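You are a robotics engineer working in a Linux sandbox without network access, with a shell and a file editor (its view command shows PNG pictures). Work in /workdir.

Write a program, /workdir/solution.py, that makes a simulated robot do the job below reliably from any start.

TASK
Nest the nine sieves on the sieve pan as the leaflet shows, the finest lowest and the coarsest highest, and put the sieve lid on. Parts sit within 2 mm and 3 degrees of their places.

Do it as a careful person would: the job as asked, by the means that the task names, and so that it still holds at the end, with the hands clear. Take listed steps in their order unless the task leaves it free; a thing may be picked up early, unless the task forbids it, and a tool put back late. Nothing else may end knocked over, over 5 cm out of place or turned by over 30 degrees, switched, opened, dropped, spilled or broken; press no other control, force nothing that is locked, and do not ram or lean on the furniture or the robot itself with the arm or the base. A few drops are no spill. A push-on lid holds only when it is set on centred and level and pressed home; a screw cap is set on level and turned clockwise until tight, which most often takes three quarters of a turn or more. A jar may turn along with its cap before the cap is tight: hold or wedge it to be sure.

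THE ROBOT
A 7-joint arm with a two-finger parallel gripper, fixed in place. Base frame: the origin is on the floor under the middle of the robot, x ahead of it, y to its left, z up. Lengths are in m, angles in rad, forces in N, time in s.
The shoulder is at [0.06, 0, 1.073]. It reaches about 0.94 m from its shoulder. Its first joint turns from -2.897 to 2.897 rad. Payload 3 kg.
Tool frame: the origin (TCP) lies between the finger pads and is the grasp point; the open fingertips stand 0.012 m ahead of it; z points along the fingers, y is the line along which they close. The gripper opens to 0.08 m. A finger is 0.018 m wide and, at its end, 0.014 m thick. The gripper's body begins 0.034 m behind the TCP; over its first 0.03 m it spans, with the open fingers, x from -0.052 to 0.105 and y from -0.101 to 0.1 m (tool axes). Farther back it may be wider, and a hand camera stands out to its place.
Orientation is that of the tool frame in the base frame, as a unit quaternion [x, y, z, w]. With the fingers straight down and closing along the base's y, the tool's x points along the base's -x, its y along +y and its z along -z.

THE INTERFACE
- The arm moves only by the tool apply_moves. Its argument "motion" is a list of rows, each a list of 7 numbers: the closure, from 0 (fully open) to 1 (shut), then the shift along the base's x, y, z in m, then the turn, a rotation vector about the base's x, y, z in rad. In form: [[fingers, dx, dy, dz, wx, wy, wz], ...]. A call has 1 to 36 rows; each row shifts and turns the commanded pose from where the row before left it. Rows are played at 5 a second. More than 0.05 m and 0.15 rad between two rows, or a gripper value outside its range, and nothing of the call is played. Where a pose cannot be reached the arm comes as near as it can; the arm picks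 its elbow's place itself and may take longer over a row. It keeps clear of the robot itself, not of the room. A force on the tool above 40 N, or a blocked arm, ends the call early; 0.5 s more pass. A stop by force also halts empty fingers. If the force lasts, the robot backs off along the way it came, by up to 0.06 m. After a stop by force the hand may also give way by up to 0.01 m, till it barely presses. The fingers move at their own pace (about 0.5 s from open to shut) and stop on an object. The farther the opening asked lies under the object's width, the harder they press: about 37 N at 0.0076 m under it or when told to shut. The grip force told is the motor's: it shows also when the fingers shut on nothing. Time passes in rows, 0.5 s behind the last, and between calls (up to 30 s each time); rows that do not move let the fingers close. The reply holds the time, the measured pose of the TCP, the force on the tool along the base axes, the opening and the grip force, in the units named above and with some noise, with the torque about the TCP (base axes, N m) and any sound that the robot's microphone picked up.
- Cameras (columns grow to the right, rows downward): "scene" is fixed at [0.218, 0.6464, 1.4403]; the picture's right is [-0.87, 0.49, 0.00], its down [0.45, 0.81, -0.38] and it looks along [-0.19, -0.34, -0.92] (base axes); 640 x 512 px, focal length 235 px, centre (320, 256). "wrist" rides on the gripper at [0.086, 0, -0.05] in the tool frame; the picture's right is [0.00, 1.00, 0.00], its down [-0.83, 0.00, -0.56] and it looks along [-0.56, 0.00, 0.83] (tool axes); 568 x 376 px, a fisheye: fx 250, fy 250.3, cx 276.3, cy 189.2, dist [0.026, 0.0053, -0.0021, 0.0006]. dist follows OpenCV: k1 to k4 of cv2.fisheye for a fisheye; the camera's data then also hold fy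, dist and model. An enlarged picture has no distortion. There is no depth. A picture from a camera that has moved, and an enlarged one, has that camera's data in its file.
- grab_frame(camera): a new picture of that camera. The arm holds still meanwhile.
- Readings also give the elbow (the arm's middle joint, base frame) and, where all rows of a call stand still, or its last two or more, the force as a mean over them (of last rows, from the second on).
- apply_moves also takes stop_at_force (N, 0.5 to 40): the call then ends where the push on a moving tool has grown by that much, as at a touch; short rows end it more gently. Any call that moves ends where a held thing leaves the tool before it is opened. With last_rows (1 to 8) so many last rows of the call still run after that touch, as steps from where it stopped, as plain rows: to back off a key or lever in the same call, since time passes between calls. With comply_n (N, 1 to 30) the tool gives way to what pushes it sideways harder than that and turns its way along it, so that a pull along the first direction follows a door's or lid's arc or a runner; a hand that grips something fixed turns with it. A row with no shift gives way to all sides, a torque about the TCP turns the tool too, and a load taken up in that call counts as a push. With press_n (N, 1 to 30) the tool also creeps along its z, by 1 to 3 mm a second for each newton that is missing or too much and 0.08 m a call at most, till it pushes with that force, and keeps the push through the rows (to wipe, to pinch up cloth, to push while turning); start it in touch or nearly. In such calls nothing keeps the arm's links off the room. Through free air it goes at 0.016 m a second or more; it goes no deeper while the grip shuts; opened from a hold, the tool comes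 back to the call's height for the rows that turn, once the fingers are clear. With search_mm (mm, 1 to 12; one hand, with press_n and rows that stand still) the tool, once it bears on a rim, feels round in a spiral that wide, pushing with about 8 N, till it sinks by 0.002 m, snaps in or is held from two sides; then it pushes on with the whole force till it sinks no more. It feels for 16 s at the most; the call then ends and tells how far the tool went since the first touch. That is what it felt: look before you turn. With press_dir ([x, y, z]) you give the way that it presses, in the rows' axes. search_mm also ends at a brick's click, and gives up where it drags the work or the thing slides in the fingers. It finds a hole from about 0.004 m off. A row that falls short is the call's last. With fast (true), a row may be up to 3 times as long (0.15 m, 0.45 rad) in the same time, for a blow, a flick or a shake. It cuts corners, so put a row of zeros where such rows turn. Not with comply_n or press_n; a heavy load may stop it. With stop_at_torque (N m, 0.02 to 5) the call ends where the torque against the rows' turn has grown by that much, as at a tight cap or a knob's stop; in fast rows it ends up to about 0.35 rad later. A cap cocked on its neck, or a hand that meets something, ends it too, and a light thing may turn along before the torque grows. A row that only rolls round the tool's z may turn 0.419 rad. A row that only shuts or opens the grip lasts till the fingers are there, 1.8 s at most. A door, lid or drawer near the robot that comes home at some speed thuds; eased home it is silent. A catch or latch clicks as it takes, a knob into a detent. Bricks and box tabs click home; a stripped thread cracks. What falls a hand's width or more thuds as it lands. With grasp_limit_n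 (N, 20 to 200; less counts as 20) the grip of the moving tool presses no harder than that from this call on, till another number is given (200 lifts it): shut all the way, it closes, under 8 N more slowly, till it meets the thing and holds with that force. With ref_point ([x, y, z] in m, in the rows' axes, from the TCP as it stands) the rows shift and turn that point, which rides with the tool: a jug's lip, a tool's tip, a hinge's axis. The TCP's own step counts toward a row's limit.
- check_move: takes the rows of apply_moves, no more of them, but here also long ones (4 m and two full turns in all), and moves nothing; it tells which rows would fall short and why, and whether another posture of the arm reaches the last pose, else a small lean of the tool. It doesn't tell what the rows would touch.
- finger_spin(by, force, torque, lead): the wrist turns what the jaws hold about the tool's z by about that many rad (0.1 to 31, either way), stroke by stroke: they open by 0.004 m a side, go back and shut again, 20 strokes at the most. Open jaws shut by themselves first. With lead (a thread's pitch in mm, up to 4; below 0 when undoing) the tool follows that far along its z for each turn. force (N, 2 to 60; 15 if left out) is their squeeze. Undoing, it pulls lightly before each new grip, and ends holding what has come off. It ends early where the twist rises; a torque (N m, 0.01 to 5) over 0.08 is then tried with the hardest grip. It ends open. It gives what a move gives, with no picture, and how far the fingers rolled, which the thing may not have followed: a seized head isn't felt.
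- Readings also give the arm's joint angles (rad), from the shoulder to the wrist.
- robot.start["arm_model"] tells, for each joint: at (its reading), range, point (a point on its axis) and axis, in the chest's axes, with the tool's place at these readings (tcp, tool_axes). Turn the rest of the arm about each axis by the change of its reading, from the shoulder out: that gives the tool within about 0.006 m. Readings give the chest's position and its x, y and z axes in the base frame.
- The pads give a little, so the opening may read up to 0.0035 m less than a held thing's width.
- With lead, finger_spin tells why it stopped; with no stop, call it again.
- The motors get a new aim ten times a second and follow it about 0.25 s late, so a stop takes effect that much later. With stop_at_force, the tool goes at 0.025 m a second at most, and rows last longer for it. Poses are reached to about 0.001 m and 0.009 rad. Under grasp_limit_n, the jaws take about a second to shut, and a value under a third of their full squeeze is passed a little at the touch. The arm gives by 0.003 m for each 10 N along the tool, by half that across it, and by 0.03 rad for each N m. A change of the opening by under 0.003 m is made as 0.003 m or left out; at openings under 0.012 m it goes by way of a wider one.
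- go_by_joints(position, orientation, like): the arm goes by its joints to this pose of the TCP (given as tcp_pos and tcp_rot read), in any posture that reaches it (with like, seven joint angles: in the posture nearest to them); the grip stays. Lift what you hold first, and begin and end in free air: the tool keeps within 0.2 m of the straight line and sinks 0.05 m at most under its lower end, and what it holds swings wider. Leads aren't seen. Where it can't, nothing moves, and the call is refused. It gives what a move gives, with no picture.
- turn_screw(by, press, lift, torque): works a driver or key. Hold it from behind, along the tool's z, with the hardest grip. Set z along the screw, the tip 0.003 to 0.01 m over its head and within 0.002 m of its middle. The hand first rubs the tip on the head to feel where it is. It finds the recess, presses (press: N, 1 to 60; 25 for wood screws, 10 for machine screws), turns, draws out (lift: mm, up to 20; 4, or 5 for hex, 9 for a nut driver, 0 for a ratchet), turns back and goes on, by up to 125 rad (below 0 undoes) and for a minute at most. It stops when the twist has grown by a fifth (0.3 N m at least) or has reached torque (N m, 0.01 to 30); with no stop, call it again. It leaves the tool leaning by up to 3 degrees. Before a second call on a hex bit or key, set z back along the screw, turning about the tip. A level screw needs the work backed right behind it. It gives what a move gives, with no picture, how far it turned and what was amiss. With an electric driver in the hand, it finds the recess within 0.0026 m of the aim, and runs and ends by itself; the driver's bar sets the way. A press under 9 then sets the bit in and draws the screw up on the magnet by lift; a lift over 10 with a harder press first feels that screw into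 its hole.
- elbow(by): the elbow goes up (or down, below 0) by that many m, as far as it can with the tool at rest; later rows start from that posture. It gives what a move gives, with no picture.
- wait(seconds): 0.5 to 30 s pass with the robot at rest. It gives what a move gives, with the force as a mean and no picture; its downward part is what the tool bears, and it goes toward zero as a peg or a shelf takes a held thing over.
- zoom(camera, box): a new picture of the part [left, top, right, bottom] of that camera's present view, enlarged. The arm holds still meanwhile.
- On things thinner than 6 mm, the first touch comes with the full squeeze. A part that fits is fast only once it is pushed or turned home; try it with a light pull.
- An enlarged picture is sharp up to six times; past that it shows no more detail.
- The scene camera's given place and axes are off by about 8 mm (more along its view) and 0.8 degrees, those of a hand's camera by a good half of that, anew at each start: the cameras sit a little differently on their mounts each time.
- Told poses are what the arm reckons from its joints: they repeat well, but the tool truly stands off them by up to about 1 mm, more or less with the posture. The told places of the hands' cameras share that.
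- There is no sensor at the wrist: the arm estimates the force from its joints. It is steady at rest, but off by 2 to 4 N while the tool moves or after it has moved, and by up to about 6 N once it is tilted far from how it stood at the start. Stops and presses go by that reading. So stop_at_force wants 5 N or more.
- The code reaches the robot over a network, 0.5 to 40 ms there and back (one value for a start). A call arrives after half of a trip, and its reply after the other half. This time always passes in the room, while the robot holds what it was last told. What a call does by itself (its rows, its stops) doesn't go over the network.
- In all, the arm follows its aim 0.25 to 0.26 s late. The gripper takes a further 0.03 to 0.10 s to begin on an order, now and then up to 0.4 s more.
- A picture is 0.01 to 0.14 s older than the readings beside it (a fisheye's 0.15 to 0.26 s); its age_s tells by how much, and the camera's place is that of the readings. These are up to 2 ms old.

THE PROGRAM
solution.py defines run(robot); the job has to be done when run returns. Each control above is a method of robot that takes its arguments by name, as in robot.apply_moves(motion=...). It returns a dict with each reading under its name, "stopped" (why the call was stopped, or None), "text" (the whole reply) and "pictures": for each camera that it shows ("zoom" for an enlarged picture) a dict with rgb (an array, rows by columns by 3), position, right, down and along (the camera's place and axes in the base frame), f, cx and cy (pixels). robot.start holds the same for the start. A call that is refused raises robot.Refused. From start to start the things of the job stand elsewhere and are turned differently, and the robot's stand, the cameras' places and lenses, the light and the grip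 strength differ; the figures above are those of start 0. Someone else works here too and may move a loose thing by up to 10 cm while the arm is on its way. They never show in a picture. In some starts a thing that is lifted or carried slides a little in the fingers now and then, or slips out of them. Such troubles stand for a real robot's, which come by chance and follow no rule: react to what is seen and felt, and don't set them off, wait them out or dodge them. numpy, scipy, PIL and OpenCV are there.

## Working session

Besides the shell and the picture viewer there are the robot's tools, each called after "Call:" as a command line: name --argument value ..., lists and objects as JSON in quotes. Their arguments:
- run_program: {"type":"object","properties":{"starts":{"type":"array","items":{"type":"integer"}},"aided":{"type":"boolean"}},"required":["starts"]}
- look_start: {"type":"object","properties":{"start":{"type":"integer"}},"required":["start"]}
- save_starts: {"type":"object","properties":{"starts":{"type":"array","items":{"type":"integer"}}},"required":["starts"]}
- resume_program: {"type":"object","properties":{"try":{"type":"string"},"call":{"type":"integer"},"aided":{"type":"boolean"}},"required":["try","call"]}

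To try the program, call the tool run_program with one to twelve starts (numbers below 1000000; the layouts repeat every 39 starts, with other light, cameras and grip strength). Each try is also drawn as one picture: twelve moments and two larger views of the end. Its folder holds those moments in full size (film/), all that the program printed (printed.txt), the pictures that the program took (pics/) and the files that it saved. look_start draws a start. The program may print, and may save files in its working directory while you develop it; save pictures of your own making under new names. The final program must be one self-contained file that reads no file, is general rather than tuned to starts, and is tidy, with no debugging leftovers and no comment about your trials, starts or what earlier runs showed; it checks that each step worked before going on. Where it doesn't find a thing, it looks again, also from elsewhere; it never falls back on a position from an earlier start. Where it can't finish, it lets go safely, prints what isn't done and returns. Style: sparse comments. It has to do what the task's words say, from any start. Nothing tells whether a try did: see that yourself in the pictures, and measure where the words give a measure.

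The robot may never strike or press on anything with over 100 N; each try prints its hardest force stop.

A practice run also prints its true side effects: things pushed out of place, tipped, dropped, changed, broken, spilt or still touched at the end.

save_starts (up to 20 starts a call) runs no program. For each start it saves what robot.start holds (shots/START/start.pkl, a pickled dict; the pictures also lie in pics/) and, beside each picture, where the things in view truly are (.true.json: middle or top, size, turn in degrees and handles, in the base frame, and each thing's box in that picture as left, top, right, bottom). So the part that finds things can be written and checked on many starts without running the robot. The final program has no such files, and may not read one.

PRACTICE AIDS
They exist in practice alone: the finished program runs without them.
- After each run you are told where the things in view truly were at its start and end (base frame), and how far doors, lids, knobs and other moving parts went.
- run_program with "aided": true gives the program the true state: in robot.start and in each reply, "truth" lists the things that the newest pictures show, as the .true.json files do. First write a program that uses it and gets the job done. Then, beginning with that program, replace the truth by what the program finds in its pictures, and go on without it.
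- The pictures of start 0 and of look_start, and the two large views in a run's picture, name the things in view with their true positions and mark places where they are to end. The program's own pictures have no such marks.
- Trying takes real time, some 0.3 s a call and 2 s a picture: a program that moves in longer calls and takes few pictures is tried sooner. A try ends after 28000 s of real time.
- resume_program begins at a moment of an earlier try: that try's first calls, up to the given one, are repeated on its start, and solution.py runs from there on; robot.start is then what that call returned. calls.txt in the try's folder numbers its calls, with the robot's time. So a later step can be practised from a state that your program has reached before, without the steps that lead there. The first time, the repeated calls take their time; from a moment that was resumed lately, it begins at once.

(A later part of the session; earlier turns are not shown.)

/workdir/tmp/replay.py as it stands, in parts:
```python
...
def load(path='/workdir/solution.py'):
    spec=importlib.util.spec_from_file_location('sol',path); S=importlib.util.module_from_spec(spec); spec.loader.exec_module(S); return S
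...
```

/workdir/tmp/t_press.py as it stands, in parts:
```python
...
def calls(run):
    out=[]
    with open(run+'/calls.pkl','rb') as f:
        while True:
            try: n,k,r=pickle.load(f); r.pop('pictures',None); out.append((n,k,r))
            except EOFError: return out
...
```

Call:
run_program --starts '[129,130,131,132,133,134,135,136,137,138]'

```text
start 129: the program ran to its end; ended at 446 s after 411 calls; force stops 0; side effects: none; picture: runs/035_start129/film.png
truly, at the start (base frame, m): sieve pan middle [0.351, 0.509, 0.755], turned -59.0 degrees; black sieve middle [0.627, 0.344, 0.756], turned 26.0 degrees; pink sieve middle [0.231, 0.431, 0.756], turned -125.0 degrees; purple sieve middle [0.568, 0.501, 0.756], turned -118.0 degrees; blue sieve middle [0.32, 0.77, 0.756], turned -103.0 degrees; teal sieve middle [0.331, 0.358, 0.756], turned -51.0 degrees; green sieve middle [0.44, 0.657, 0.756], turned 31.0 degrees; yellow sieve middle [0.49, 0.412, 0.756], turned -30.0 degrees; orange sieve middle [0.101, 0.633, 0.756], turned -140.0 degrees; red sieve middle [0.211, 0.579, 0.756], turned -120.0 degrees; sieve lid middle [0.529, 0.217, 0.754], turned 78.0 degrees
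truly, at the end (base frame, m): sieve pan middle [0.351, 0.509, 0.755], turned -59.0 degrees; black sieve middle [0.351, 0.509, 0.779], turned 121.0 degrees; pink sieve middle [0.352, 0.51, 0.805], turned -59.0 degrees; purple sieve middle [0.351, 0.51, 0.831], turned -59.0 degrees; blue sieve middle [0.351, 0.51, 0.857], turned -59.0 degrees; teal sieve middle [0.351, 0.511, 0.883], turned -59.0 degrees; green sieve middle [0.352, 0.51, 0.909], turned 121.0 degrees; yellow sieve middle [0.352, 0.511, 0.935], turned -59.0 degrees; orange sieve middle [0.352, 0.51, 0.961], turned -59.0 degrees; red sieve middle [0.352, 0.51, 0.987], turned -59.0 degrees; sieve lid middle [0.352, 0.51, 1.011], turned 108.0 degrees; sieve leaflet middle [0.608, 0.748, 0.873], turned -49.0 degrees

start 130: the program ran to its end; ended at 391 s after 367 calls; force stops 0; side effects: none; picture: runs/035_start130/film.png
truly, at the start (base frame, m): sieve pan middle [0.356, 0.648, 0.755], turned 72.0 degrees; black sieve middle [0.508, 0.188, 0.756], turned -50.0 degrees; pink sieve middle [0.176, 0.424, 0.756], turned 50.0 degrees; purple sieve middle [0.47, 0.467, 0.756], turned -144.0 degrees; blue sieve middle [0.241, 0.75, 0.756], turned 10.0 degrees; teal sieve middle [0.579, 0.367, 0.756], turned 100.0 degrees; green sieve middle [0.116, 0.644, 0.756], turned 87.0 degrees; yellow sieve middle [0.306, 0.383, 0.756], turned 63.0 degrees; orange sieve middle [0.235, 0.543, 0.756], turned -171.0 degrees; red sieve middle [0.05, 0.543, 0.756], turned 39.0 degrees; sieve lid middle [0.379, 0.277, 0.754], turned 10.0 degrees
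truly, at the end (base frame, m): sieve pan middle [0.356, 0.648, 0.755], turned 72.0 degrees; black sieve middle [0.356, 0.649, 0.779], turned 72.0 degrees; pink sieve middle [0.356, 0.649, 0.805], turned -108.0 degrees; purple sieve middle [0.356, 0.649, 0.831], turned -108.0 degrees; blue sieve middle [0.356, 0.648, 0.857], turned 72.0 degrees; teal sieve middle [0.356, 0.648, 0.883], turned 72.0 degrees; green sieve middle [0.356, 0.649, 0.909], turned 72.0 degrees; yellow sieve middle [0.356, 0.649, 0.935], turned 72.0 degrees; orange sieve middle [0.356, 0.648, 0.961], turned -108.0 degrees; red sieve middle [0.356, 0.648, 0.987], turned 72.0 degrees; sieve lid middle [0.356, 0.647, 1.011], turned 39.0 degrees; sieve leaflet middle [0.535, 0.753, 0.873], turned -40.0 degrees
truly, parts that move: height gauge probe slides from 0 (shut) to 75 (open) mm: 0 at the start, 0 to 0 on the way, 0 at the end

start 131: the program ran to its end; ended at 522 s after 520 calls; force stops 0; side effects: none; picture: runs/035_start131/film.png
truly, at the start (base frame, m): sieve pan middle [0.362, 0.517, 0.755], turned 29.0 degrees; black sieve middle [0.475, 0.388, 0.756], turned -125.0 degrees; pink sieve middle [0.181, 0.487, 0.756], turned 141.0 degrees; purple sieve middle [0.606, 0.45, 0.756], turned -32.0 degrees; blue sieve middle [0.21, 0.792, 0.756], turned -164.0 degrees; teal sieve middle [0.292, 0.355, 0.756], turned 135.0 degrees; green sieve middle [0.355, 0.725, 0.756], turned -39.0 degrees; yellow sieve middle [0.465, 0.581, 0.756], turned -141.0 degrees; orange sieve middle [0.089, 0.627, 0.756], turned 81.0 degrees; red sieve middle [0.301, 0.63, 0.756], turned -49.0 degrees; sieve lid middle [0.555, 0.25, 0.754], turned -123.0 degrees
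truly, at the end (base frame, m): sieve pan middle [0.363, 0.517, 0.755], turned 29.0 degrees; black sieve middle [0.363, 0.517, 0.779], turned -151.0 degrees; pink sieve middle [0.362, 0.517, 0.805], turned 29.0 degrees; purple sieve middle [0.362, 0.517, 0.831], turned 29.0 degrees; blue sieve middle [0.362, 0.517, 0.857], turned -151.0 degrees; teal sieve middle [0.363, 0.517, 0.883], turned -151.0 degrees; green sieve middle [0.363, 0.517, 0.909], turned 29.0 degrees; yellow sieve middle [0.363, 0.516, 0.935], turned -151.0 degrees; orange sieve middle [0.363, 0.517, 0.961], turned 29.0 degrees; red sieve middle [0.363, 0.517, 0.987], turned -151.0 degrees; sieve lid middle [0.364, 0.517, 1.011], turned -93.0 degrees; sieve leaflet middle [0.588, 0.737, 0.873], turned -47.0 degrees
Looking again, as the black sieve is not where it was.

start 132: the program ran to its end; ended at 440 s after 413 calls; force stops 0; side effects: none; picture: runs/035_start132/film.png
truly, at the start (base frame, m): sieve pan middle [0.317, 0.449, 0.755], turned 158.0 degrees; black sieve middle [0.6, 0.389, 0.756], turned -49.0 degrees; pink sieve middle [0.122, 0.517, 0.756], turned -43.0 degrees; purple sieve middle [0.493, 0.475, 0.756], turned -13.0 degrees; blue sieve middle [0.217, 0.745, 0.756], turned 94.0 degrees; teal sieve middle [0.229, 0.355, 0.756], turned -30.0 degrees; green sieve middle [0.411, 0.624, 0.756], turned -25.0 degrees; yellow sieve middle [0.424, 0.378, 0.756], turned -43.0 degrees; orange sieve middle [0.07, 0.675, 0.756], turned -94.0 degrees; red sieve middle [0.287, 0.578, 0.756], turned -44.0 degrees; sieve lid middle [0.424, 0.217, 0.754], turned -117.0 degrees; yellow lead middle [0.685, 0.043, 0.743]; blue lead middle [0.625, -0.017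, 0.743]
truly, at the end (base frame, m): sieve pan middle [0.317, 0.45, 0.755], turned 158.0 degrees; black sieve middle [0.317, 0.45, 0.779], turned -22.0 degrees; pink sieve middle [0.318, 0.449, 0.805], turned -22.0 degrees; purple sieve middle [0.318, 0.449, 0.831], turned -22.0 degrees; blue sieve middle [0.317, 0.449, 0.857], turned 158.0 degrees; teal sieve middle [0.317, 0.448, 0.883], turned -22.0 degrees; green sieve middle [0.317, 0.449, 0.909], turned -22.0 degrees; yellow sieve middle [0.318, 0.449, 0.935], turned -22.0 degrees; orange sieve middle [0.317, 0.449, 0.961], turned 158.0 degrees; red sieve middle [0.317, 0.449, 0.987], turned -22.0 degrees; sieve lid middle [0.318, 0.45, 1.011], turned -87.0 degrees

start 133: the program ran to its end; ended at 443 s after 421 calls; force stops 0; side effects: none; picture: runs/035_start133/film.png
truly, at the start (base frame, m): sieve pan middle [0.281, 0.479, 0.755], turned -56.0 degrees; black sieve middle [0.51, 0.378, 0.756], turned -27.0 degrees; pink sieve middle [0.092, 0.474, 0.756], turned -88.0 degrees; purple sieve middle [0.447, 0.513, 0.756], turned 146.0 degrees; blue sieve middle [0.164, 0.763, 0.756], turned 99.0 degrees; teal sieve middle [0.195, 0.385, 0.756], turned 39.0 degrees; green sieve middle [0.345, 0.603, 0.756], turned 176.0 degrees; yellow sieve middle [0.333, 0.334, 0.756], turned -51.0 degrees; orange sieve middle [0.016, 0.582, 0.756], turned 65.0 degrees; red sieve middle [0.194, 0.563, 0.756], turned -47.0 degrees; sieve lid middle [0.49, 0.222, 0.754], turned 54.0 degrees; yellow lead middle [0.614, 0.043, 0.743]; blue lead middle [0.554, -0.017, 0.743]
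truly, at the end (base frame, m): sieve pan middle [0.279, 0.479, 0.755], turned -57.0 degrees; black sieve middle [0.279, 0.479, 0.779], turned -57.0 degrees; pink sieve middle [0.278, 0.479, 0.805], turned -57.0 degrees; purple sieve middle [0.278, 0.479, 0.831], turned 123.0 degrees; blue sieve middle [0.279, 0.479, 0.857], turned 123.0 degrees; teal sieve middle [0.279, 0.479, 0.883], turned -57.0 degrees; green sieve middle [0.279, 0.479, 0.909], turned 123.0 degrees; yellow sieve middle [0.279, 0.479, 0.935], turned -56.0 degrees; orange sieve middle [0.279, 0.48, 0.961], turned 123.0 degrees; red sieve middle [0.279, 0.479, 0.987], turned 124.0 degrees; sieve lid middle [0.278, 0.479, 1.011], turned 85.0 degrees; sieve leaflet middle [0.55, 0.671, 0.873], turned -50.0 degrees

start 134: the program ran to its end; ended at 463 s after 432 calls; force stops 0; side effects: none; picture: runs/035_start134/film.png
truly, at the start (base frame, m): sieve pan middle [0.322, 0.518, 0.755], turned -54.0 degrees; black sieve middle [0.597, 0.441, 0.756], turned -137.0 degrees; pink sieve middle [0.215, 0.426, 0.756], turned 157.0 degrees; purple sieve middle [0.493, 0.492, 0.756], turned -47.0 degrees; blue sieve middle [0.165, 0.76, 0.756], turned 130.0 degrees; teal sieve middle [0.313, 0.343, 0.756], turned -33.0 degrees; green sieve middle [0.415, 0.614, 0.756], turned -28.0 degrees; yellow sieve middle [0.397, 0.412, 0.756], turned -50.0 degrees; orange sieve middle [0.089, 0.629, 0.756], turned -177.0 degrees; red sieve middle [0.241, 0.606, 0.756], turned -52.0 degrees; sieve lid middle [0.512, 0.187, 0.754], turned -152.0 degrees; yellow lead middle [0.649, 0.078, 0.743]; blue lead middle [0.59, 0.018, 0.743]
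truly, at the end (base frame, m): sieve pan middle [0.322, 0.518, 0.755], turned -54.0 degrees; black sieve middle [0.322, 0.518, 0.779], turned -54.0 degrees; pink sieve middle [0.322, 0.518, 0.805], turned 126.0 degrees; purple sieve middle [0.322, 0.518, 0.831], turned -55.0 degrees; blue sieve middle [0.322, 0.518, 0.857], turned 126.0 degrees; teal sieve middle [0.322, 0.517, 0.883], turned -54.0 degrees; green sieve middle [0.322, 0.517, 0.909], turned -54.0 degrees; yellow sieve middle [0.322, 0.518, 0.935], turned -54.0 degrees; orange sieve middle [0.322, 0.518, 0.961], turned 126.0 degrees; red sieve middle [0.322, 0.518, 0.987], turned -54.0 degrees; sieve lid middle [0.322, 0.518, 1.011], turned -123.0 degrees; sieve leaflet middle [0.554, 0.74, 0.873], turned -40.0 degrees
truly, parts that move: height gauge probe slides from 0 (shut) to 75 (open) mm: 0 at the start, 0 to 0 on the way, 0 at the end

start 135: the program ran to its end; ended at 503 s after 506 calls; force stops 0; side effects: none; picture: runs/035_start135/film.png
truly, at the start (base frame, m): sieve pan middle [0.3, 0.299, 0.755], turned -143.0 degrees; black sieve middle [0.537, 0.211, 0.756], turned -134.0 degrees; pink sieve middle [0.185, 0.364, 0.756], turned -109.0 degrees; purple sieve middle [0.435, 0.335, 0.756], turned -39.0 degrees; blue sieve middle [0.18, 0.596, 0.756], turned -59.0 degrees; teal sieve middle [0.373, 0.198, 0.756], turned -99.0 degrees; green sieve middle [0.336, 0.576, 0.756], turned -12.0 degrees; yellow sieve middle [0.402, 0.47, 0.756], turned 147.0 degrees; orange sieve middle [0.025, 0.525, 0.756], turned 109.0 degrees; red sieve middle [0.272, 0.449, 0.756], turned -45.0 degrees; sieve lid middle [0.482, 0.083, 0.754], turned 23.0 degrees
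truly, at the end (base frame, m): sieve pan middle [0.3, 0.299, 0.755], turned -143.0 degrees; black sieve middle [0.3, 0.3, 0.779], turned -143.0 degrees; pink sieve middle [0.3, 0.3, 0.805], turned -143.0 degrees; purple sieve middle [0.3, 0.301, 0.831], turned -143.0 degrees; blue sieve middle [0.3, 0.3, 0.857], turned -143.0 degrees; teal sieve middle [0.3, 0.3, 0.883], turned 37.0 degrees; green sieve middle [0.3, 0.3, 0.909], turned 37.0 degrees; yellow sieve middle [0.3, 0.299, 0.935], turned 37.0 degrees; orange sieve middle [0.299, 0.299, 0.961], turned -143.0 degrees; red sieve middle [0.299, 0.299, 0.987], turned -143.0 degrees; sieve lid middle [0.299, 0.3, 1.011], turned 53.0 degrees
Looking again, as the blue sieve is not where it was.

start 136: the program ran to its end; ended at 438 s after 406 calls; force stops 0; side effects: none; picture: runs/035_start136/film.png
truly, at the start (base frame, m): sieve pan middle [0.245, 0.351, 0.755], turned -123.0 degrees; black sieve middle [0.554, 0.274, 0.756], turned -98.0 degrees; pink sieve middle [0.18, 0.439, 0.756], turned -44.0 degrees; purple sieve middle [0.598, 0.413, 0.756], turned -44.0 degrees; blue sieve middle [0.199, 0.643, 0.756], turned -74.0 degrees; teal sieve middle [0.377, 0.306, 0.756], turned 108.0 degrees; green sieve middle [0.304, 0.713, 0.756], turned 134.0 degrees; yellow sieve middle [0.453, 0.548, 0.756], turned -109.0 degrees; orange sieve middle [0.103, 0.529, 0.756], turned -159.0 degrees; red sieve middle [0.318, 0.493, 0.756], turned 166.0 degrees; sieve lid middle [0.451, 0.151, 0.754], turned -151.0 degrees
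truly, at the end (base frame, m): sieve pan middle [0.246, 0.351, 0.755], turned -123.0 degrees; black sieve middle [0.246, 0.351, 0.779], turned -123.0 degrees; pink sieve middle [0.246, 0.351, 0.805], turned -123.0 degrees; purple sieve middle [0.246, 0.352, 0.831], turned 57.0 degrees; blue sieve middle [0.246, 0.351, 0.857], turned -123.0 degrees; teal sieve middle [0.246, 0.352, 0.883], turned 57.0 degrees; green sieve middle [0.246, 0.351, 0.909], turned -123.0 degrees; yellow sieve middle [0.246, 0.351, 0.935], turned -123.0 degrees; orange sieve middle [0.246, 0.351, 0.961], turned -123.0 degrees; red sieve middle [0.245, 0.351, 0.987], turned 57.0 degrees; sieve lid middle [0.246, 0.35, 1.011], turned -121.0 degrees
truly, parts that move: height gauge probe slides from 0 (shut) to 75 (open) mm: 0 at the start, 0 to 0 on the way, 0 at the end

start 137: the program ran to its end; ended at 555 s after 611 calls; force stops 0; side effects: none; picture: runs/035_start137/film.png
truly, at the start (base frame, m): sieve pan middle [0.431, 0.149, 0.755], turned 64.0 degrees; black sieve middle [0.485, 0.012, 0.756], turned 90.0 degrees; pink sieve middle [0.401, 0.288, 0.756], turned 60.0 degrees; purple sieve middle [0.606, 0.174, 0.756], turned -98.0 degrees; blue sieve middle [0.601, 0.442, 0.756], turned 177.0 degrees; teal sieve middle [0.356, 0.022, 0.756], turned 80.0 degrees; green sieve middle [0.635, 0.311, 0.756], turned -96.0 degrees; yellow sieve middle [0.663, -0.009, 0.756], turned -120.0 degrees; orange sieve middle [0.43, 0.411, 0.756], turned 99.0 degrees; red sieve middle [0.515, 0.294, 0.756], turned -89.0 degrees; sieve lid middle [0.394, -0.161, 0.754], turned -60.0 degrees
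truly, at the end (base frame, m): sieve pan middle [0.431, 0.15, 0.755], turned 64.0 degrees; black sieve middle [0.432, 0.15, 0.779], turned 64.0 degrees; pink sieve middle [0.432, 0.15, 0.805], turned 64.0 degrees; purple sieve middle [0.432, 0.149, 0.831], turned -116.0 degrees; blue sieve middle [0.432, 0.15, 0.857], turned -116.0 degrees; teal sieve middle [0.432, 0.149, 0.883], turned 63.0 degrees; green sieve middle [0.432, 0.149, 0.909], turned -116.0 degrees; yellow sieve middle [0.432, 0.15, 0.935], turned -116.0 degrees; orange sieve middle [0.432, 0.15, 0.961], turned 64.0 degrees; red sieve middle [0.431, 0.15, 0.987], turned -116.0 degrees; sieve lid middle [0.432, 0.15, 1.011], turned 1.0 degrees
Looking again, as the fingers have lost the part.
Looking again, as the fingers have lost the part.

start 138: the program ran to its end; ended at 411 s after 385 calls; force stops 0; side effects: none; picture: runs/035_start138/film.png
truly, at the start (base frame, m): sieve pan middle [0.56, 0.423, 0.755], turned -67.0 degrees; black sieve middle [0.694, 0.284, 0.756], turned 12.0 degrees; pink sieve middle [0.179, 0.592, 0.756], turned 47.0 degrees; purple sieve middle [0.647, 0.501, 0.756], turned -134.0 degrees; blue sieve middle [0.374, 0.751, 0.756], turned -137.0 degrees; teal sieve middle [0.511, 0.292, 0.756], turned -150.0 degrees; green sieve middle [0.369, 0.597, 0.756], turned 13.0 degrees; yellow sieve middle [0.429, 0.371, 0.756], turned -131.0 degrees; orange sieve middle [0.26, 0.673, 0.756], turned -89.0 degrees; red sieve middle [0.473, 0.52, 0.756], turned 74.0 degrees; sieve lid middle [0.637, 0.176, 0.754], turned 49.0 degrees
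truly, at the end (base frame, m): sieve pan middle [0.56, 0.423, 0.755], turned -67.0 degrees; black sieve middle [0.561, 0.424, 0.779], turned 113.0 degrees; pink sieve middle [0.561, 0.423, 0.805], turned -68.0 degrees; purple sieve middle [0.561, 0.424, 0.831], turned -67.0 degrees; blue sieve middle [0.561, 0.424, 0.857], turned 113.0 degrees; teal sieve middle [0.561, 0.424, 0.883], turned -67.0 degrees; green sieve middle [0.561, 0.424, 0.909], turned -67.0 degrees; yellow sieve middle [0.561, 0.423, 0.935], turned -67.0 degrees; orange sieve middle [0.561, 0.423, 0.961], turned -67.0 degrees; red sieve middle [0.561, 0.424, 0.987], turned -67.0 degrees; sieve lid middle [0.561, 0.424, 1.011], turned 79.0 degrees; sieve leaflet middle [0.699, 0.722, 0.873], turned -36.0 degrees
truly, parts that move: height gauge probe slides from 0 (shut) to 75 (open) mm: 0 at the start, 0 to 0 on the way, 0 at the end
```

```bash
cd /workdir/tmp; cat > t_box.py <<'E'
import pickle
C=[]
with open('/workdir/runs/032_start124/calls.pkl','rb') as f:
    while True:
        try: C.append(pickle.load(f))
        except EOFError: break
for i in range(len(C)-1,0,-1):
    n,k,r=C[i]
    if n=='zoom':
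        print(i,k,{a:b for a,b in r['pictures']['zoom'].items() if a!='rgb'})
        for t in r['truth'][:4]: print(t)
        break
E
python t_box.py; head -c 700 ../shots/0/pics/*wrist.true.json 2>/dev/null || ls ../shots/0; echo; grep -h "OWN xy" ../runs/0{29,30}*/log.txt | cut -c1-150; ls ../runs/035_start129/film
```

```text
418 {'camera': 'wrist', 'box': [195, 107, 372, 284]} {'position': array([0.5112, 0.4444, 1.1062]), 'right': array([ 0.3424, -0.9395,  0.0016]), 'down': array([-0.7789, -0.2829,  0.5598]), 'along': array([-0.5255, -0.1929, -0.8287]), 'f': 734.7, 'cx': 258.6, 'cy': 261.9, 'age_s': 0.18}
{'name': 'sieve pan', 'centre': [0.43, 0.413, 0.755], 'size': [0.081, 0.08, 0.03], 'yaw': 58.0, 'tilt': 0, 'foot_top_z': [0.74, 0.77]}
{'name': 'black sieve', 'centre': [0.43, 0.413, 0.779], 'size': [0.081, 0.08, 0.033], 'yaw': -122.0, 'tilt': 0, 'foot_top_z': [0.763, 0.796]}
{'name': 'pink sieve', 'centre': [0.43, 0.412, 0.805], 'size': [0.081, 0.08, 0.033], 'yaw': -122.0, 'tilt': 0, 'foot_top_z': [0.789, 0.822]}
{'name': 'purple sieve', 'centre': [0.43, 0.412, 0.831], 'size': [0.081, 0.08, 0.033], 'yaw': 58.0, 'tilt': 0, 'foot_top_z': [0.815, 0.848]}
{"time_s": 0.0, "things": [{"name": "sieve pan", "centre": [0.233, 0.502, 0.755], "size": [0.081, 0.08, 0.03], "yaw": 167.0, "tilt": 0, "foot_top_z": [0.74, 0.77], "box": [283, 182, 325, 223]}, {"name": "black sieve", "centre": [0.637, 0.249, 0.756], "size": [0.081, 0.08, 0.033], "yaw": -61.0, "tilt": 0, "foot_top_z": [0.74, 0.773], "box": [202, 294, 226, 316]}, {"name": "pink sieve", "centre": [0.328, 0.399, 0.756], "size": [0.081, 0.08, 0.033], "yaw": 168.0, "tilt": 0, "foot_top_z": [0.74, 0.773], "box": [233, 220, 271, 255]}, {"name": "purple sieve", "centre": [0.672, 0.408, 0.756], "size": [0.081, 0.08, 0.033],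 "yaw": 23.0, "tilt": 0, "foot_top_z": [0.74, 0.773], "box": [249, 302, 276, 3
OWN xy [[0.3, -0.0], [0.8, 1.1], [1.3, 0.8], [1.0, 0.6], [1.1, 0.1], [0.5, 0.3], [1.0, -0.0], [1.0, -0.2], [1.2, 0.0], [0.6, 0.0]]
OWN xy [[0.3, 0.1], [1.2, -1.0], [1.4, -1.1], [1.4, -1.1], [0.9, -0.9], [0.4, -0.6], [-0.1, -0.2], [-0.3, -0.3], [-0.2, 0.1], [-0.2, 0.5]]
OWN xy [[-0.2, 0.2], [0.2, -0.7], [-0.1, -0.7], [-0.2, -0.2], [0.1, -0.4], [0.2, -0.2], [0.5, -0.2], [0.0, -0.1], [-0.1, -0.6], [-0.3, -1.1]]
OWN xy [[0.1, -0.2], [-0.7, -1.0], [-0.4, -1.2], [-0.4, -1.0], [0.2, -1.1], [0.1, -1.2], [-0.4, -1.1], [0.1, -0.8], [0.1, -0.4], [-0.4, -0.0]]
OWN xy [[0.1, 0.3], [0.0, -1.0], [-0.1, -0.5], [-0.5, -0.9], [-0.4, -0.6], [-0.4, -0.3], [-0.2, -0.3], [0.2, 0.1], [0.0, 0.1], [-0.2, -0.2]]
OWN xy [[0.0, -0.0], [0.9, -0.2], [1.0, -0.3], [0.7, -0.6], [0.4, -0.3], [0.6, 0.1], [0.4, -0.0], [0.2, -0.5], [-0.2, -0.3], [-0.5, -0.6]]
OWN xy [[0.0, -0.3], [0.1, -0.1], [0.1, -0.3], [0.3, -0.3], [0.4, -0.2], [0.2, -0.1], [-0.2, -0.2], [-0.4, -0.0], [-0.0, 0.0], [-0.2, -0.2]]
OWN xy [[-0.1, 0.1], [-0.2, -0.1], [0.3, -0.3], [-0.2, -0.4], [-0.2, -0.4], [-0.4, 0.1], [-0.1, -0.2], [-0.3, -0.4], [-0.4, -0.3], [-0.4, -0.6]]
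OWN xy [[0.1, 0.2], [0.5, -0.1], [0.4, 0.0], [0.8, -0.0], [0.3, -0.2], [0.3, -0.0], [-0.3, 0.2], [-0.2, 0.3], [0.1, 0.4], [-0.4, 0.2]]
OWN xy [[0.1, 0.3], [-0.2, -0.6], [0.3, -0.9], [-0.0, -0.4], [-0.6, -0.2], [-0.1, -0.4], [0.1, -0.8], [0.3, -0.3], [0.1, 0.3], [-0.3, 0.1]]
OWN xy [[-0.0, 0.0], [-0.2, -0.3], [-0.4, 0.1], [-0.1, 0.3], [-0.2, 0.1], [0.1, -0.1], [-0.1, 0.1], [0.1, 0.6], [0.1, 0.1], [0.1, 0.0]]
OWN xy [[-0.0, 0.3], [0.5, 0.1], [0.2, 0.4], [-0.1, 0.1], [0.4, 0.5], [0.3, 0.3], [0.0, 0.2], [0.4, 0.3], [0.6, 0.6], [0.6, -0.0]]
OWN xy [[-0.0, -0.0], [-0.7, 0.9], [-0.2, 0.9], [-0.0, 0.8], [-0.1, 0.5], [0.2, 0.8], [0.7, 1.1], [0.2, 1.1], [0.8, 0.9], [0.5, 0.4]]
OWN xy [[0.3, 0.2], [-0.1, 0.3], [0.2, 0.3], [0.0, -0.1], [0.1, 0.0], [0.1, 0.3], [0.1, 0.2], [0.3, 0.7], [0.1, 1.0], [0.4, 0.6]]
OWN xy [[-0.0, 0.1], [-0.4, -0.1], [-0.1, 0.4], [-0.3, 0.0], [-0.4, 0.6], [0.0, 0.4], [-0.4, 0.4], [-0.3, 0.1], [-0.3, 0.3], [-0.2, 0.0]]
OWN xy [[0.2, 0.2], [-0.1, -0.6], [-0.0, -1.0], [-0.5, -0.9], [-0.6, -0.8], [-0.4, -1.0], [-0.1, -0.6], [-0.2, -0.0], [-0.1, -0.0], [-0.2, -0.5]]
OWN xy [[-0.1, 0.3], [0.2, 0.2], [-0.2, -0.0], [0.2, -0.2], [0.1, -0.6], [0.3, -0.6], [0.1, -0.1], [-0.1, 0.5], [0.1, 0.8], [0.1, 0.6]]
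OWN xy [[0.2, 0.0], [-0.0, 0.3], [-0.1, -0.2], [-0.7, -0.0], [-0.5, 0.1], [-0.2, -0.1], [-0.2, -0.3], [0.3, -0.5], [-0.1, -0.4], [-0.0, -0.2]]
00_0s.png
01_24s.png
02_56s.png
03_83s.png
04_109s.png
05_136s.png
06_160s.png
07_201s.png
08_252s.png
09_312s.png
10_367s.png
11_446s.png
```

```bash
cd /workdir && md5sum solution.py && wc -l solution.py && python tmp/lint.py; ls
```

```text
d581afb939f0f65249b90625494a81bc  solution.py
1709 solution.py
1710 lines; >125: 0 max 125
__pycache__
build.sh
exp.sh
pics
runs
shots
solution.py
src
src_v1
src_v2
src_v3
start0
tmp
```

Call:
run_program --starts '[139,140,141,142,143,144,145,146,147,148]' --aided false

```text
start 139: the program ran to its end; ended at 548 s after 536 calls; force stops 0; side effects: none; picture: runs/036_start139/film.png
truly, at the start (base frame, m): sieve pan middle [0.727, 0.165, 0.755], turned -122.0 degrees; black sieve middle [0.753, -0.226, 0.756], turned 178.0 degrees; pink sieve middle [0.594, 0.274, 0.756], turned 60.0 degrees; purple sieve middle [0.84, 0.017, 0.756], turned -126.0 degrees; blue sieve middle [0.85, 0.386, 0.756], turned 81.0 degrees; teal sieve middle [0.584, 0.062, 0.756], turned -169.0 degrees; green sieve middle [0.729, 0.29, 0.756], turned -80.0 degrees; yellow sieve middle [0.708, 0.018, 0.756], turned -103.0 degrees; orange sieve middle [0.67, 0.452, 0.756], turned -13.0 degrees; red sieve middle [0.847, 0.179, 0.756], turned 4.0 degrees; sieve lid middle [0.608, -0.115, 0.754], turned 31.0 degrees
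truly, at the end (base frame, m): sieve pan middle [0.728, 0.166, 0.755], turned -122.0 degrees; black sieve middle [0.728, 0.166, 0.779], turned -122.0 degrees; pink sieve middle [0.728, 0.167, 0.805], turned 58.0 degrees; purple sieve middle [0.727, 0.167, 0.831], turned -122.0 degrees; blue sieve middle [0.727, 0.166, 0.857], turned 58.0 degrees; teal sieve middle [0.727, 0.166, 0.883], turned -123.0 degrees; green sieve middle [0.727, 0.166, 0.909], turned -122.0 degrees; yellow sieve middle [0.727, 0.166, 0.935], turned -123.0 degrees; orange sieve middle [0.728, 0.166, 0.961], turned -122.0 degrees; red sieve middle [0.728, 0.167, 0.987], turned 58.0 degrees; sieve lid middle [0.728, 0.166, 1.011], turned 60.0 degrees; sieve leaflet middle [1.066, 0.15, 0.873], turned -103.0 degrees
Looking again, as the yellow sieve is not where it was.

start 140: the program ran to its end; ended at 427 s after 402 calls; force stops 0; side effects: none; picture: runs/036_start140/film.png
truly, at the start (base frame, m): sieve pan middle [0.272, 0.511, 0.755], turned 38.0 degrees; black sieve middle [0.541, 0.331, 0.756], turned -172.0 degrees; pink sieve middle [0.085, 0.495, 0.756], turned -42.0 degrees; purple sieve middle [0.381, 0.567, 0.756], turned 126.0 degrees; blue sieve middle [0.123, 0.737, 0.756], turned 150.0 degrees; teal sieve middle [0.307, 0.267, 0.756], turned -33.0 degrees; green sieve middle [0.229, 0.628, 0.756], turned -43.0 degrees; yellow sieve middle [0.359, 0.385, 0.756], turned -124.0 degrees; orange sieve middle [0.011, 0.63, 0.756], turned 15.0 degrees; red sieve middle [0.187, 0.421, 0.756], turned 75.0 degrees; sieve lid middle [0.41, 0.129, 0.754], turned 64.0 degrees
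truly, at the end (base frame, m): sieve pan middle [0.272, 0.511, 0.755], turned 38.0 degrees; black sieve middle [0.272, 0.512, 0.779], turned -143.0 degrees; pink sieve middle [0.272, 0.512, 0.805], turned -143.0 degrees; purple sieve middle [0.271, 0.511, 0.831], turned -143.0 degrees; blue sieve middle [0.271, 0.512, 0.857], turned -143.0 degrees; teal sieve middle [0.272, 0.512, 0.883], turned -143.0 degrees; green sieve middle [0.272, 0.512, 0.909], turned 37.0 degrees; yellow sieve middle [0.271, 0.512, 0.935], turned -143.0 degrees; orange sieve middle [0.271, 0.512, 0.961], turned 37.0 degrees; red sieve middle [0.271, 0.512, 0.987], turned 37.0 degrees; sieve lid middle [0.271, 0.511, 1.011], turned 124.0 degrees; sieve leaflet middle [0.513, 0.719, 0.873], turned -55.0 degrees

start 141: the program ran to its end; ended at 556 s after 577 calls; force stops 0; side effects: none; picture: runs/036_start141/film.png
truly, at the start (base frame, m): sieve pan middle [0.594, 0.37, 0.755], turned -153.0 degrees; black sieve middle [0.721, 0.233, 0.756], turned 118.0 degrees; pink sieve middle [0.25, 0.513, 0.756], turned 63.0 degrees; purple sieve middle [0.65, 0.476, 0.756], turned -134.0 degrees; blue sieve middle [0.158, 0.598, 0.756], turned -151.0 degrees; teal sieve middle [0.528, 0.274, 0.756], turned 56.0 degrees; green sieve middle [0.577, 0.604, 0.756], turned 64.0 degrees; yellow sieve middle [0.783, 0.373, 0.756], turned -5.0 degrees; orange sieve middle [0.497, 0.685, 0.756], turned -138.0 degrees; red sieve middle [0.424, 0.583, 0.756], turned -43.0 degrees; sieve lid middle [0.408, 0.363, 0.754], turned -179.0 degrees
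truly, at the end (base frame, m): sieve pan middle [0.595, 0.37, 0.755], turned -153.0 degrees; black sieve middle [0.595, 0.371, 0.779], turned 27.0 degrees; pink sieve middle [0.595, 0.371, 0.805], turned 27.0 degrees; purple sieve middle [0.594, 0.371, 0.831], turned -153.0 degrees; blue sieve middle [0.594, 0.371, 0.857], turned -153.0 degrees; teal sieve middle [0.594, 0.371, 0.883], turned 27.0 degrees; green sieve middle [0.594, 0.371, 0.909], turned 27.0 degrees; yellow sieve middle [0.594, 0.37, 0.935], turned 27.0 degrees; orange sieve middle [0.595, 0.37, 0.961], turned -153.0 degrees; red sieve middle [0.595, 0.371, 0.987], turned -153.0 degrees; sieve lid middle [0.595, 0.371, 1.011], turned -178.0 degrees; sieve leaflet middle [0.781, 0.646, 0.873], turned -43.0 degrees
Looking again, as the teal sieve is not where it was.
Looking again, as the fingers have lost the part.

start 142: the program ran to its end; ended at 459 s after 475 calls; force stops 0; side effects: none; picture: runs/036_start142/film.png
truly, at the start (base frame, m): sieve pan middle [0.306, 0.355, 0.755], turned -7.0 degrees; black sieve middle [0.682, 0.329, 0.756], turned 158.0 degrees; pink sieve middle [0.383, 0.478, 0.756], turned 180.0 degrees; purple sieve middle [0.608, 0.425, 0.756], turned -136.0 degrees; blue sieve middle [0.291, 0.689, 0.756], turned -170.0 degrees; teal sieve middle [0.466, 0.251, 0.756], turned -167.0 degrees; green sieve middle [0.428, 0.621, 0.756], turned -34.0 degrees; yellow sieve middle [0.523, 0.521, 0.756], turned 175.0 degrees; orange sieve middle [0.174, 0.601, 0.756], turned -172.0 degrees; red sieve middle [0.22, 0.444, 0.756], turned -33.0 degrees; sieve lid middle [0.667, 0.17, 0.754], turned -36.0 degrees
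truly, at the end (base frame, m): sieve pan middle [0.305, 0.355, 0.755], turned -7.0 degrees; black sieve middle [0.305, 0.354, 0.779], turned -6.0 degrees; pink sieve middle [0.305, 0.355, 0.805], turned 173.0 degrees; purple sieve middle [0.305, 0.354, 0.831], turned 173.0 degrees; blue sieve middle [0.305, 0.354, 0.857], turned 173.0 degrees; teal sieve middle [0.306, 0.354, 0.883], turned 173.0 degrees; green sieve middle [0.306, 0.355, 0.909], turned -7.0 degrees; yellow sieve middle [0.306, 0.354, 0.935], turned 173.0 degrees; orange sieve middle [0.306, 0.355, 0.961], turned 173.0 degrees; red sieve middle [0.306, 0.355, 0.987], turned -7.0 degrees; sieve lid middle [0.305, 0.355, 1.011], turned -6.0 degrees
Looking again, as the red sieve is not where it was.

start 143: the program ran to its end; ended at 399 s after 382 calls; force stops 0; side effects: none; picture: runs/036_start143/film.png
truly, at the start (base frame, m): sieve pan middle [0.451, 0.471, 0.755], turned -24.0 degrees; black sieve middle [0.588, 0.229, 0.756], turned 119.0 degrees; pink sieve middle [0.265, 0.721, 0.756], turned 162.0 degrees; purple sieve middle [0.649, 0.373, 0.756], turned 153.0 degrees; blue sieve middle [0.264, 0.366, 0.756], turned -75.0 degrees; teal sieve middle [0.386, 0.246, 0.756], turned 27.0 degrees; green sieve middle [0.39, 0.612, 0.756], turned -15.0 degrees; yellow sieve middle [0.486, 0.348, 0.756], turned -40.0 degrees; orange sieve middle [0.152, 0.596, 0.756], turned 118.0 degrees; red sieve middle [0.281, 0.528, 0.756], turned -39.0 degrees; sieve lid middle [0.473, 0.152, 0.754], turned -163.0 degrees
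truly, at the end (base frame, m): sieve pan middle [0.452, 0.471, 0.755], turned -24.0 degrees; black sieve middle [0.452, 0.471, 0.779], turned 156.0 degrees; pink sieve middle [0.452, 0.471, 0.805], turned 155.0 degrees; purple sieve middle [0.453, 0.47, 0.831], turned 156.0 degrees; blue sieve middle [0.453, 0.47, 0.857], turned -24.0 degrees; teal sieve middle [0.453, 0.471, 0.883], turned -24.0 degrees; green sieve middle [0.452, 0.471, 0.909], turned -25.0 degrees; yellow sieve middle [0.452, 0.471, 0.935], turned -24.0 degrees; orange sieve middle [0.452, 0.471, 0.961], turned 156.0 degrees; red sieve middle [0.452, 0.471, 0.987], turned -24.0 degrees; sieve lid middle [0.452, 0.471, 1.011], turned -132.0 degrees; sieve leaflet middle [0.66, 0.615, 0.873], turned -43.0 degrees
truly, parts that move: height gauge probe slides from 0 (shut) to 75 (open) mm: 0 at the start, 0 to 0 on the way, 0 at the end

start 144: the program ran to its end; ended at 428 s after 399 calls; force stops 0; side effects: none; picture: runs/036_start144/film.png
truly, at the start (base frame, m): sieve pan middle [0.493, 0.426, 0.755], turned 112.0 degrees; black sieve middle [0.633, 0.175, 0.756], turned 119.0 degrees; pink sieve middle [0.241, 0.385, 0.756], turned 101.0 degrees; purple sieve middle [0.68, 0.318, 0.756], turned 16.0 degrees; blue sieve middle [0.246, 0.628, 0.756], turned 44.0 degrees; teal sieve middle [0.529, 0.259, 0.756], turned 152.0 degrees; green sieve middle [0.418, 0.588, 0.756], turned -140.0 degrees; yellow sieve middle [0.404, 0.328, 0.756], turned -109.0 degrees; orange sieve middle [0.158, 0.529, 0.756], turned 33.0 degrees; red sieve middle [0.297, 0.494, 0.756], turned -40.0 degrees; sieve lid middle [0.438, 0.172, 0.754], turned -87.0 degrees
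truly, at the end (base frame, m): sieve pan middle [0.495, 0.428, 0.755], turned 113.0 degrees; black sieve middle [0.495, 0.428, 0.779], turned 113.0 degrees; pink sieve middle [0.495, 0.428, 0.805], turned 113.0 degrees; purple sieve middle [0.494, 0.428, 0.831], turned 113.0 degrees; blue sieve middle [0.495, 0.428, 0.857], turned -68.0 degrees; teal sieve middle [0.495, 0.428, 0.883], turned 112.0 degrees; green sieve middle [0.495, 0.428, 0.909], turned -67.0 degrees; yellow sieve middle [0.495, 0.428, 0.935], turned -68.0 degrees; orange sieve middle [0.494, 0.428, 0.961], turned -68.0 degrees; red sieve middle [0.495, 0.428, 0.987], turned -67.0 degrees; sieve lid middle [0.495, 0.428, 1.011], turned -57.0 degrees; sieve leaflet middle [0.687, 0.609, 0.873], turned -44.0 degrees

start 145: the program ran to its end; ended at 446 s after 418 calls; force stops 0; side effects: none; picture: runs/036_start145/film.png
truly, at the start (base frame, m): sieve pan middle [0.639, 0.1, 0.755], turned 123.0 degrees; black sieve middle [0.61, -0.194, 0.756], turned -38.0 degrees; pink sieve middle [0.409, 0.159, 0.756], turned 80.0 degrees; purple sieve middle [0.628, -0.045, 0.756], turned 91.0 degrees; blue sieve middle [0.563, 0.365, 0.756], turned 78.0 degrees; teal sieve middle [0.396, -0.015, 0.756], turned 18.0 degrees; green sieve middle [0.629, 0.231, 0.756], turned -76.0 degrees; yellow sieve middle [0.512, 0.002, 0.756], turned -97.0 degrees; orange sieve middle [0.423, 0.298, 0.756], turned 62.0 degrees; red sieve middle [0.518, 0.161, 0.756], turned -89.0 degrees; sieve lid middle [0.436, -0.26, 0.754], turned 40.0 degrees
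truly, at the end (base frame, m): sieve pan middle [0.639, 0.1, 0.755], turned 123.0 degrees; black sieve middle [0.638, 0.1, 0.779], turned -56.0 degrees; pink sieve middle [0.639, 0.1, 0.805], turned 124.0 degrees; purple sieve middle [0.639, 0.1, 0.831], turned 124.0 degrees; blue sieve middle [0.639, 0.1, 0.857], turned 124.0 degrees; teal sieve middle [0.639, 0.1, 0.883], turned 124.0 degrees; green sieve middle [0.639, 0.1, 0.909], turned -56.0 degrees; yellow sieve middle [0.639, 0.1, 0.935], turned -56.0 degrees; orange sieve middle [0.639, 0.101, 0.961], turned 123.0 degrees; red sieve middle [0.639, 0.1, 0.987], turned -56.0 degrees; sieve lid middle [0.639, 0.101, 1.011], turned 73.0 degrees; sieve leaflet middle [0.868, 0.017, 0.873], turned -76.0 degrees

start 146: the program ran to its end; ended at 500 s after 449 calls; force stops 0; side effects: none; picture: runs/036_start146/film.png
truly, at the start (base frame, m): sieve pan middle [0.36, 0.479, 0.755], turned 153.0 degrees; black sieve middle [0.531, 0.306, 0.756], turned 121.0 degrees; pink sieve middle [0.164, 0.538, 0.756], turned -61.0 degrees; purple sieve middle [0.548, 0.477, 0.756], turned -135.0 degrees; blue sieve middle [0.208, 0.762, 0.756], turned -76.0 degrees; teal sieve middle [0.277, 0.335, 0.756], turned -51.0 degrees; green sieve middle [0.375, 0.701, 0.756], turned 126.0 degrees; yellow sieve middle [0.44, 0.397, 0.756], turned -58.0 degrees; orange sieve middle [0.041, 0.627, 0.756], turned -128.0 degrees; red sieve middle [0.291, 0.586, 0.756], turned -23.0 degrees; sieve lid middle [0.393, 0.28, 0.754], turned 57.0 degrees; sieve leaflet middle [0.65, 0.711, 0.873], turned -49.0 degrees
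truly, at the end (base frame, m): sieve pan middle [0.36, 0.479, 0.755], turned 153.0 degrees; black sieve middle [0.36, 0.479, 0.779], turned 153.0 degrees; pink sieve middle [0.36, 0.479, 0.805], turned -27.0 degrees; purple sieve middle [0.36, 0.478, 0.831], turned 153.0 degrees; blue sieve middle [0.36, 0.479, 0.857], turned 153.0 degrees; teal sieve middle [0.361, 0.479, 0.883], turned -27.0 degrees; green sieve middle [0.36, 0.479, 0.909], turned 153.0 degrees; yellow sieve middle [0.36, 0.479, 0.935], turned -27.0 degrees; orange sieve middle [0.361, 0.479, 0.961], turned 153.0 degrees; red sieve middle [0.36, 0.479, 0.987], turned -27.0 degrees; sieve lid middle [0.361, 0.478, 1.011], turned 85.0 degrees
truly, parts that move: height gauge probe slides from 0 (shut) to 75 (open) mm: 0 at the start, 0 to 0 on the way, 0 at the end

start 147: the program ran to its end; ended at 407 s after 385 calls; force stops 0; side effects: none; picture: runs/036_start147/film.png
truly, at the start (base frame, m): sieve pan middle [0.491, 0.561, 0.755], turned 10.0 degrees; black sieve middle [0.573, 0.325, 0.756], turned -139.0 degrees; pink sieve middle [0.213, 0.581, 0.756], turned -93.0 degrees; purple sieve middle [0.624, 0.44, 0.756], turned -17.0 degrees; blue sieve middle [0.233, 0.813, 0.756], turned 158.0 degrees; teal sieve middle [0.349, 0.288, 0.756], turned -67.0 degrees; green sieve middle [0.371, 0.64, 0.756], turned 86.0 degrees; yellow sieve middle [0.399, 0.457, 0.756], turned -151.0 degrees; orange sieve middle [0.071, 0.702, 0.756], turned -95.0 degrees; red sieve middle [0.248, 0.415, 0.756], turned -129.0 degrees; sieve lid middle [0.543, 0.146, 0.754], turned -57.0 degrees
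truly, at the end (base frame, m): sieve pan middle [0.491, 0.562, 0.755], turned 10.0 degrees; black sieve middle [0.491, 0.562, 0.779], turned -169.0 degrees; pink sieve middle [0.491, 0.562, 0.805], turned 11.0 degrees; purple sieve middle [0.491, 0.562, 0.831], turned 10.0 degrees; blue sieve middle [0.491, 0.562, 0.857], turned 10.0 degrees; teal sieve middle [0.491, 0.562, 0.883], turned 10.0 degrees; green sieve middle [0.491, 0.562, 0.909], turned 10.0 degrees; yellow sieve middle [0.491, 0.562, 0.935], turned -170.0 degrees; orange sieve middle [0.491, 0.562, 0.961], turned -170.0 degrees; red sieve middle [0.491, 0.561, 0.987], turned -170.0 degrees; sieve lid middle [0.491, 0.561, 1.011], turned -28.0 degrees; sieve leaflet middle [0.628, 0.748, 0.873], turned -54.0 degrees

start 148: the program ran to its end; ended at 503 s after 503 calls; force stops 0; side effects: none; picture: runs/036_start148/film.png
truly, at the start (base frame, m): sieve pan middle [0.222, 0.416, 0.755], turned 55.0 degrees; black sieve middle [0.499, 0.217, 0.756], turned -121.0 degrees; pink sieve middle [0.056, 0.423, 0.756], turned 76.0 degrees; purple sieve middle [0.476, 0.473, 0.756], turned 101.0 degrees; blue sieve middle [0.197, 0.716, 0.756], turned 169.0 degrees; teal sieve middle [0.271, 0.242, 0.756], turned -2.0 degrees; green sieve middle [0.371, 0.582, 0.756], turned 118.0 degrees; yellow sieve middle [0.337, 0.37, 0.756], turned 61.0 degrees; orange sieve middle [0.009, 0.592, 0.756], turned 21.0 degrees; red sieve middle [0.155, 0.56, 0.756], turned -158.0 degrees; sieve lid middle [0.353, 0.159, 0.754], turned 48.0 degrees
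truly, at the end (base frame, m): sieve pan middle [0.223, 0.417, 0.755], turned 55.0 degrees; black sieve middle [0.222, 0.417, 0.779], turned -125.0 degrees; pink sieve middle [0.222, 0.417, 0.805], turned 55.0 degrees; purple sieve middle [0.223, 0.417, 0.831], turned -125.0 degrees; blue sieve middle [0.223, 0.417, 0.857], turned -125.0 degrees; teal sieve middle [0.223, 0.417, 0.883], turned 55.0 degrees; green sieve middle [0.223, 0.417, 0.909], turned -125.0 degrees; yellow sieve middle [0.223, 0.417, 0.935], turned 55.0 degrees; orange sieve middle [0.223, 0.417, 0.961], turned 55.0 degrees; red sieve middle [0.223, 0.417, 0.987], turned -125.0 degrees; sieve lid middle [0.224, 0.417, 1.011], turned 75.0 degrees
truly, parts that move: height gauge probe slides from 0 (shut) to 75 (open) mm: 0 at the start, 0 to 0 on the way, 0 at the end
Looking again, as the fingers have lost the part.
```

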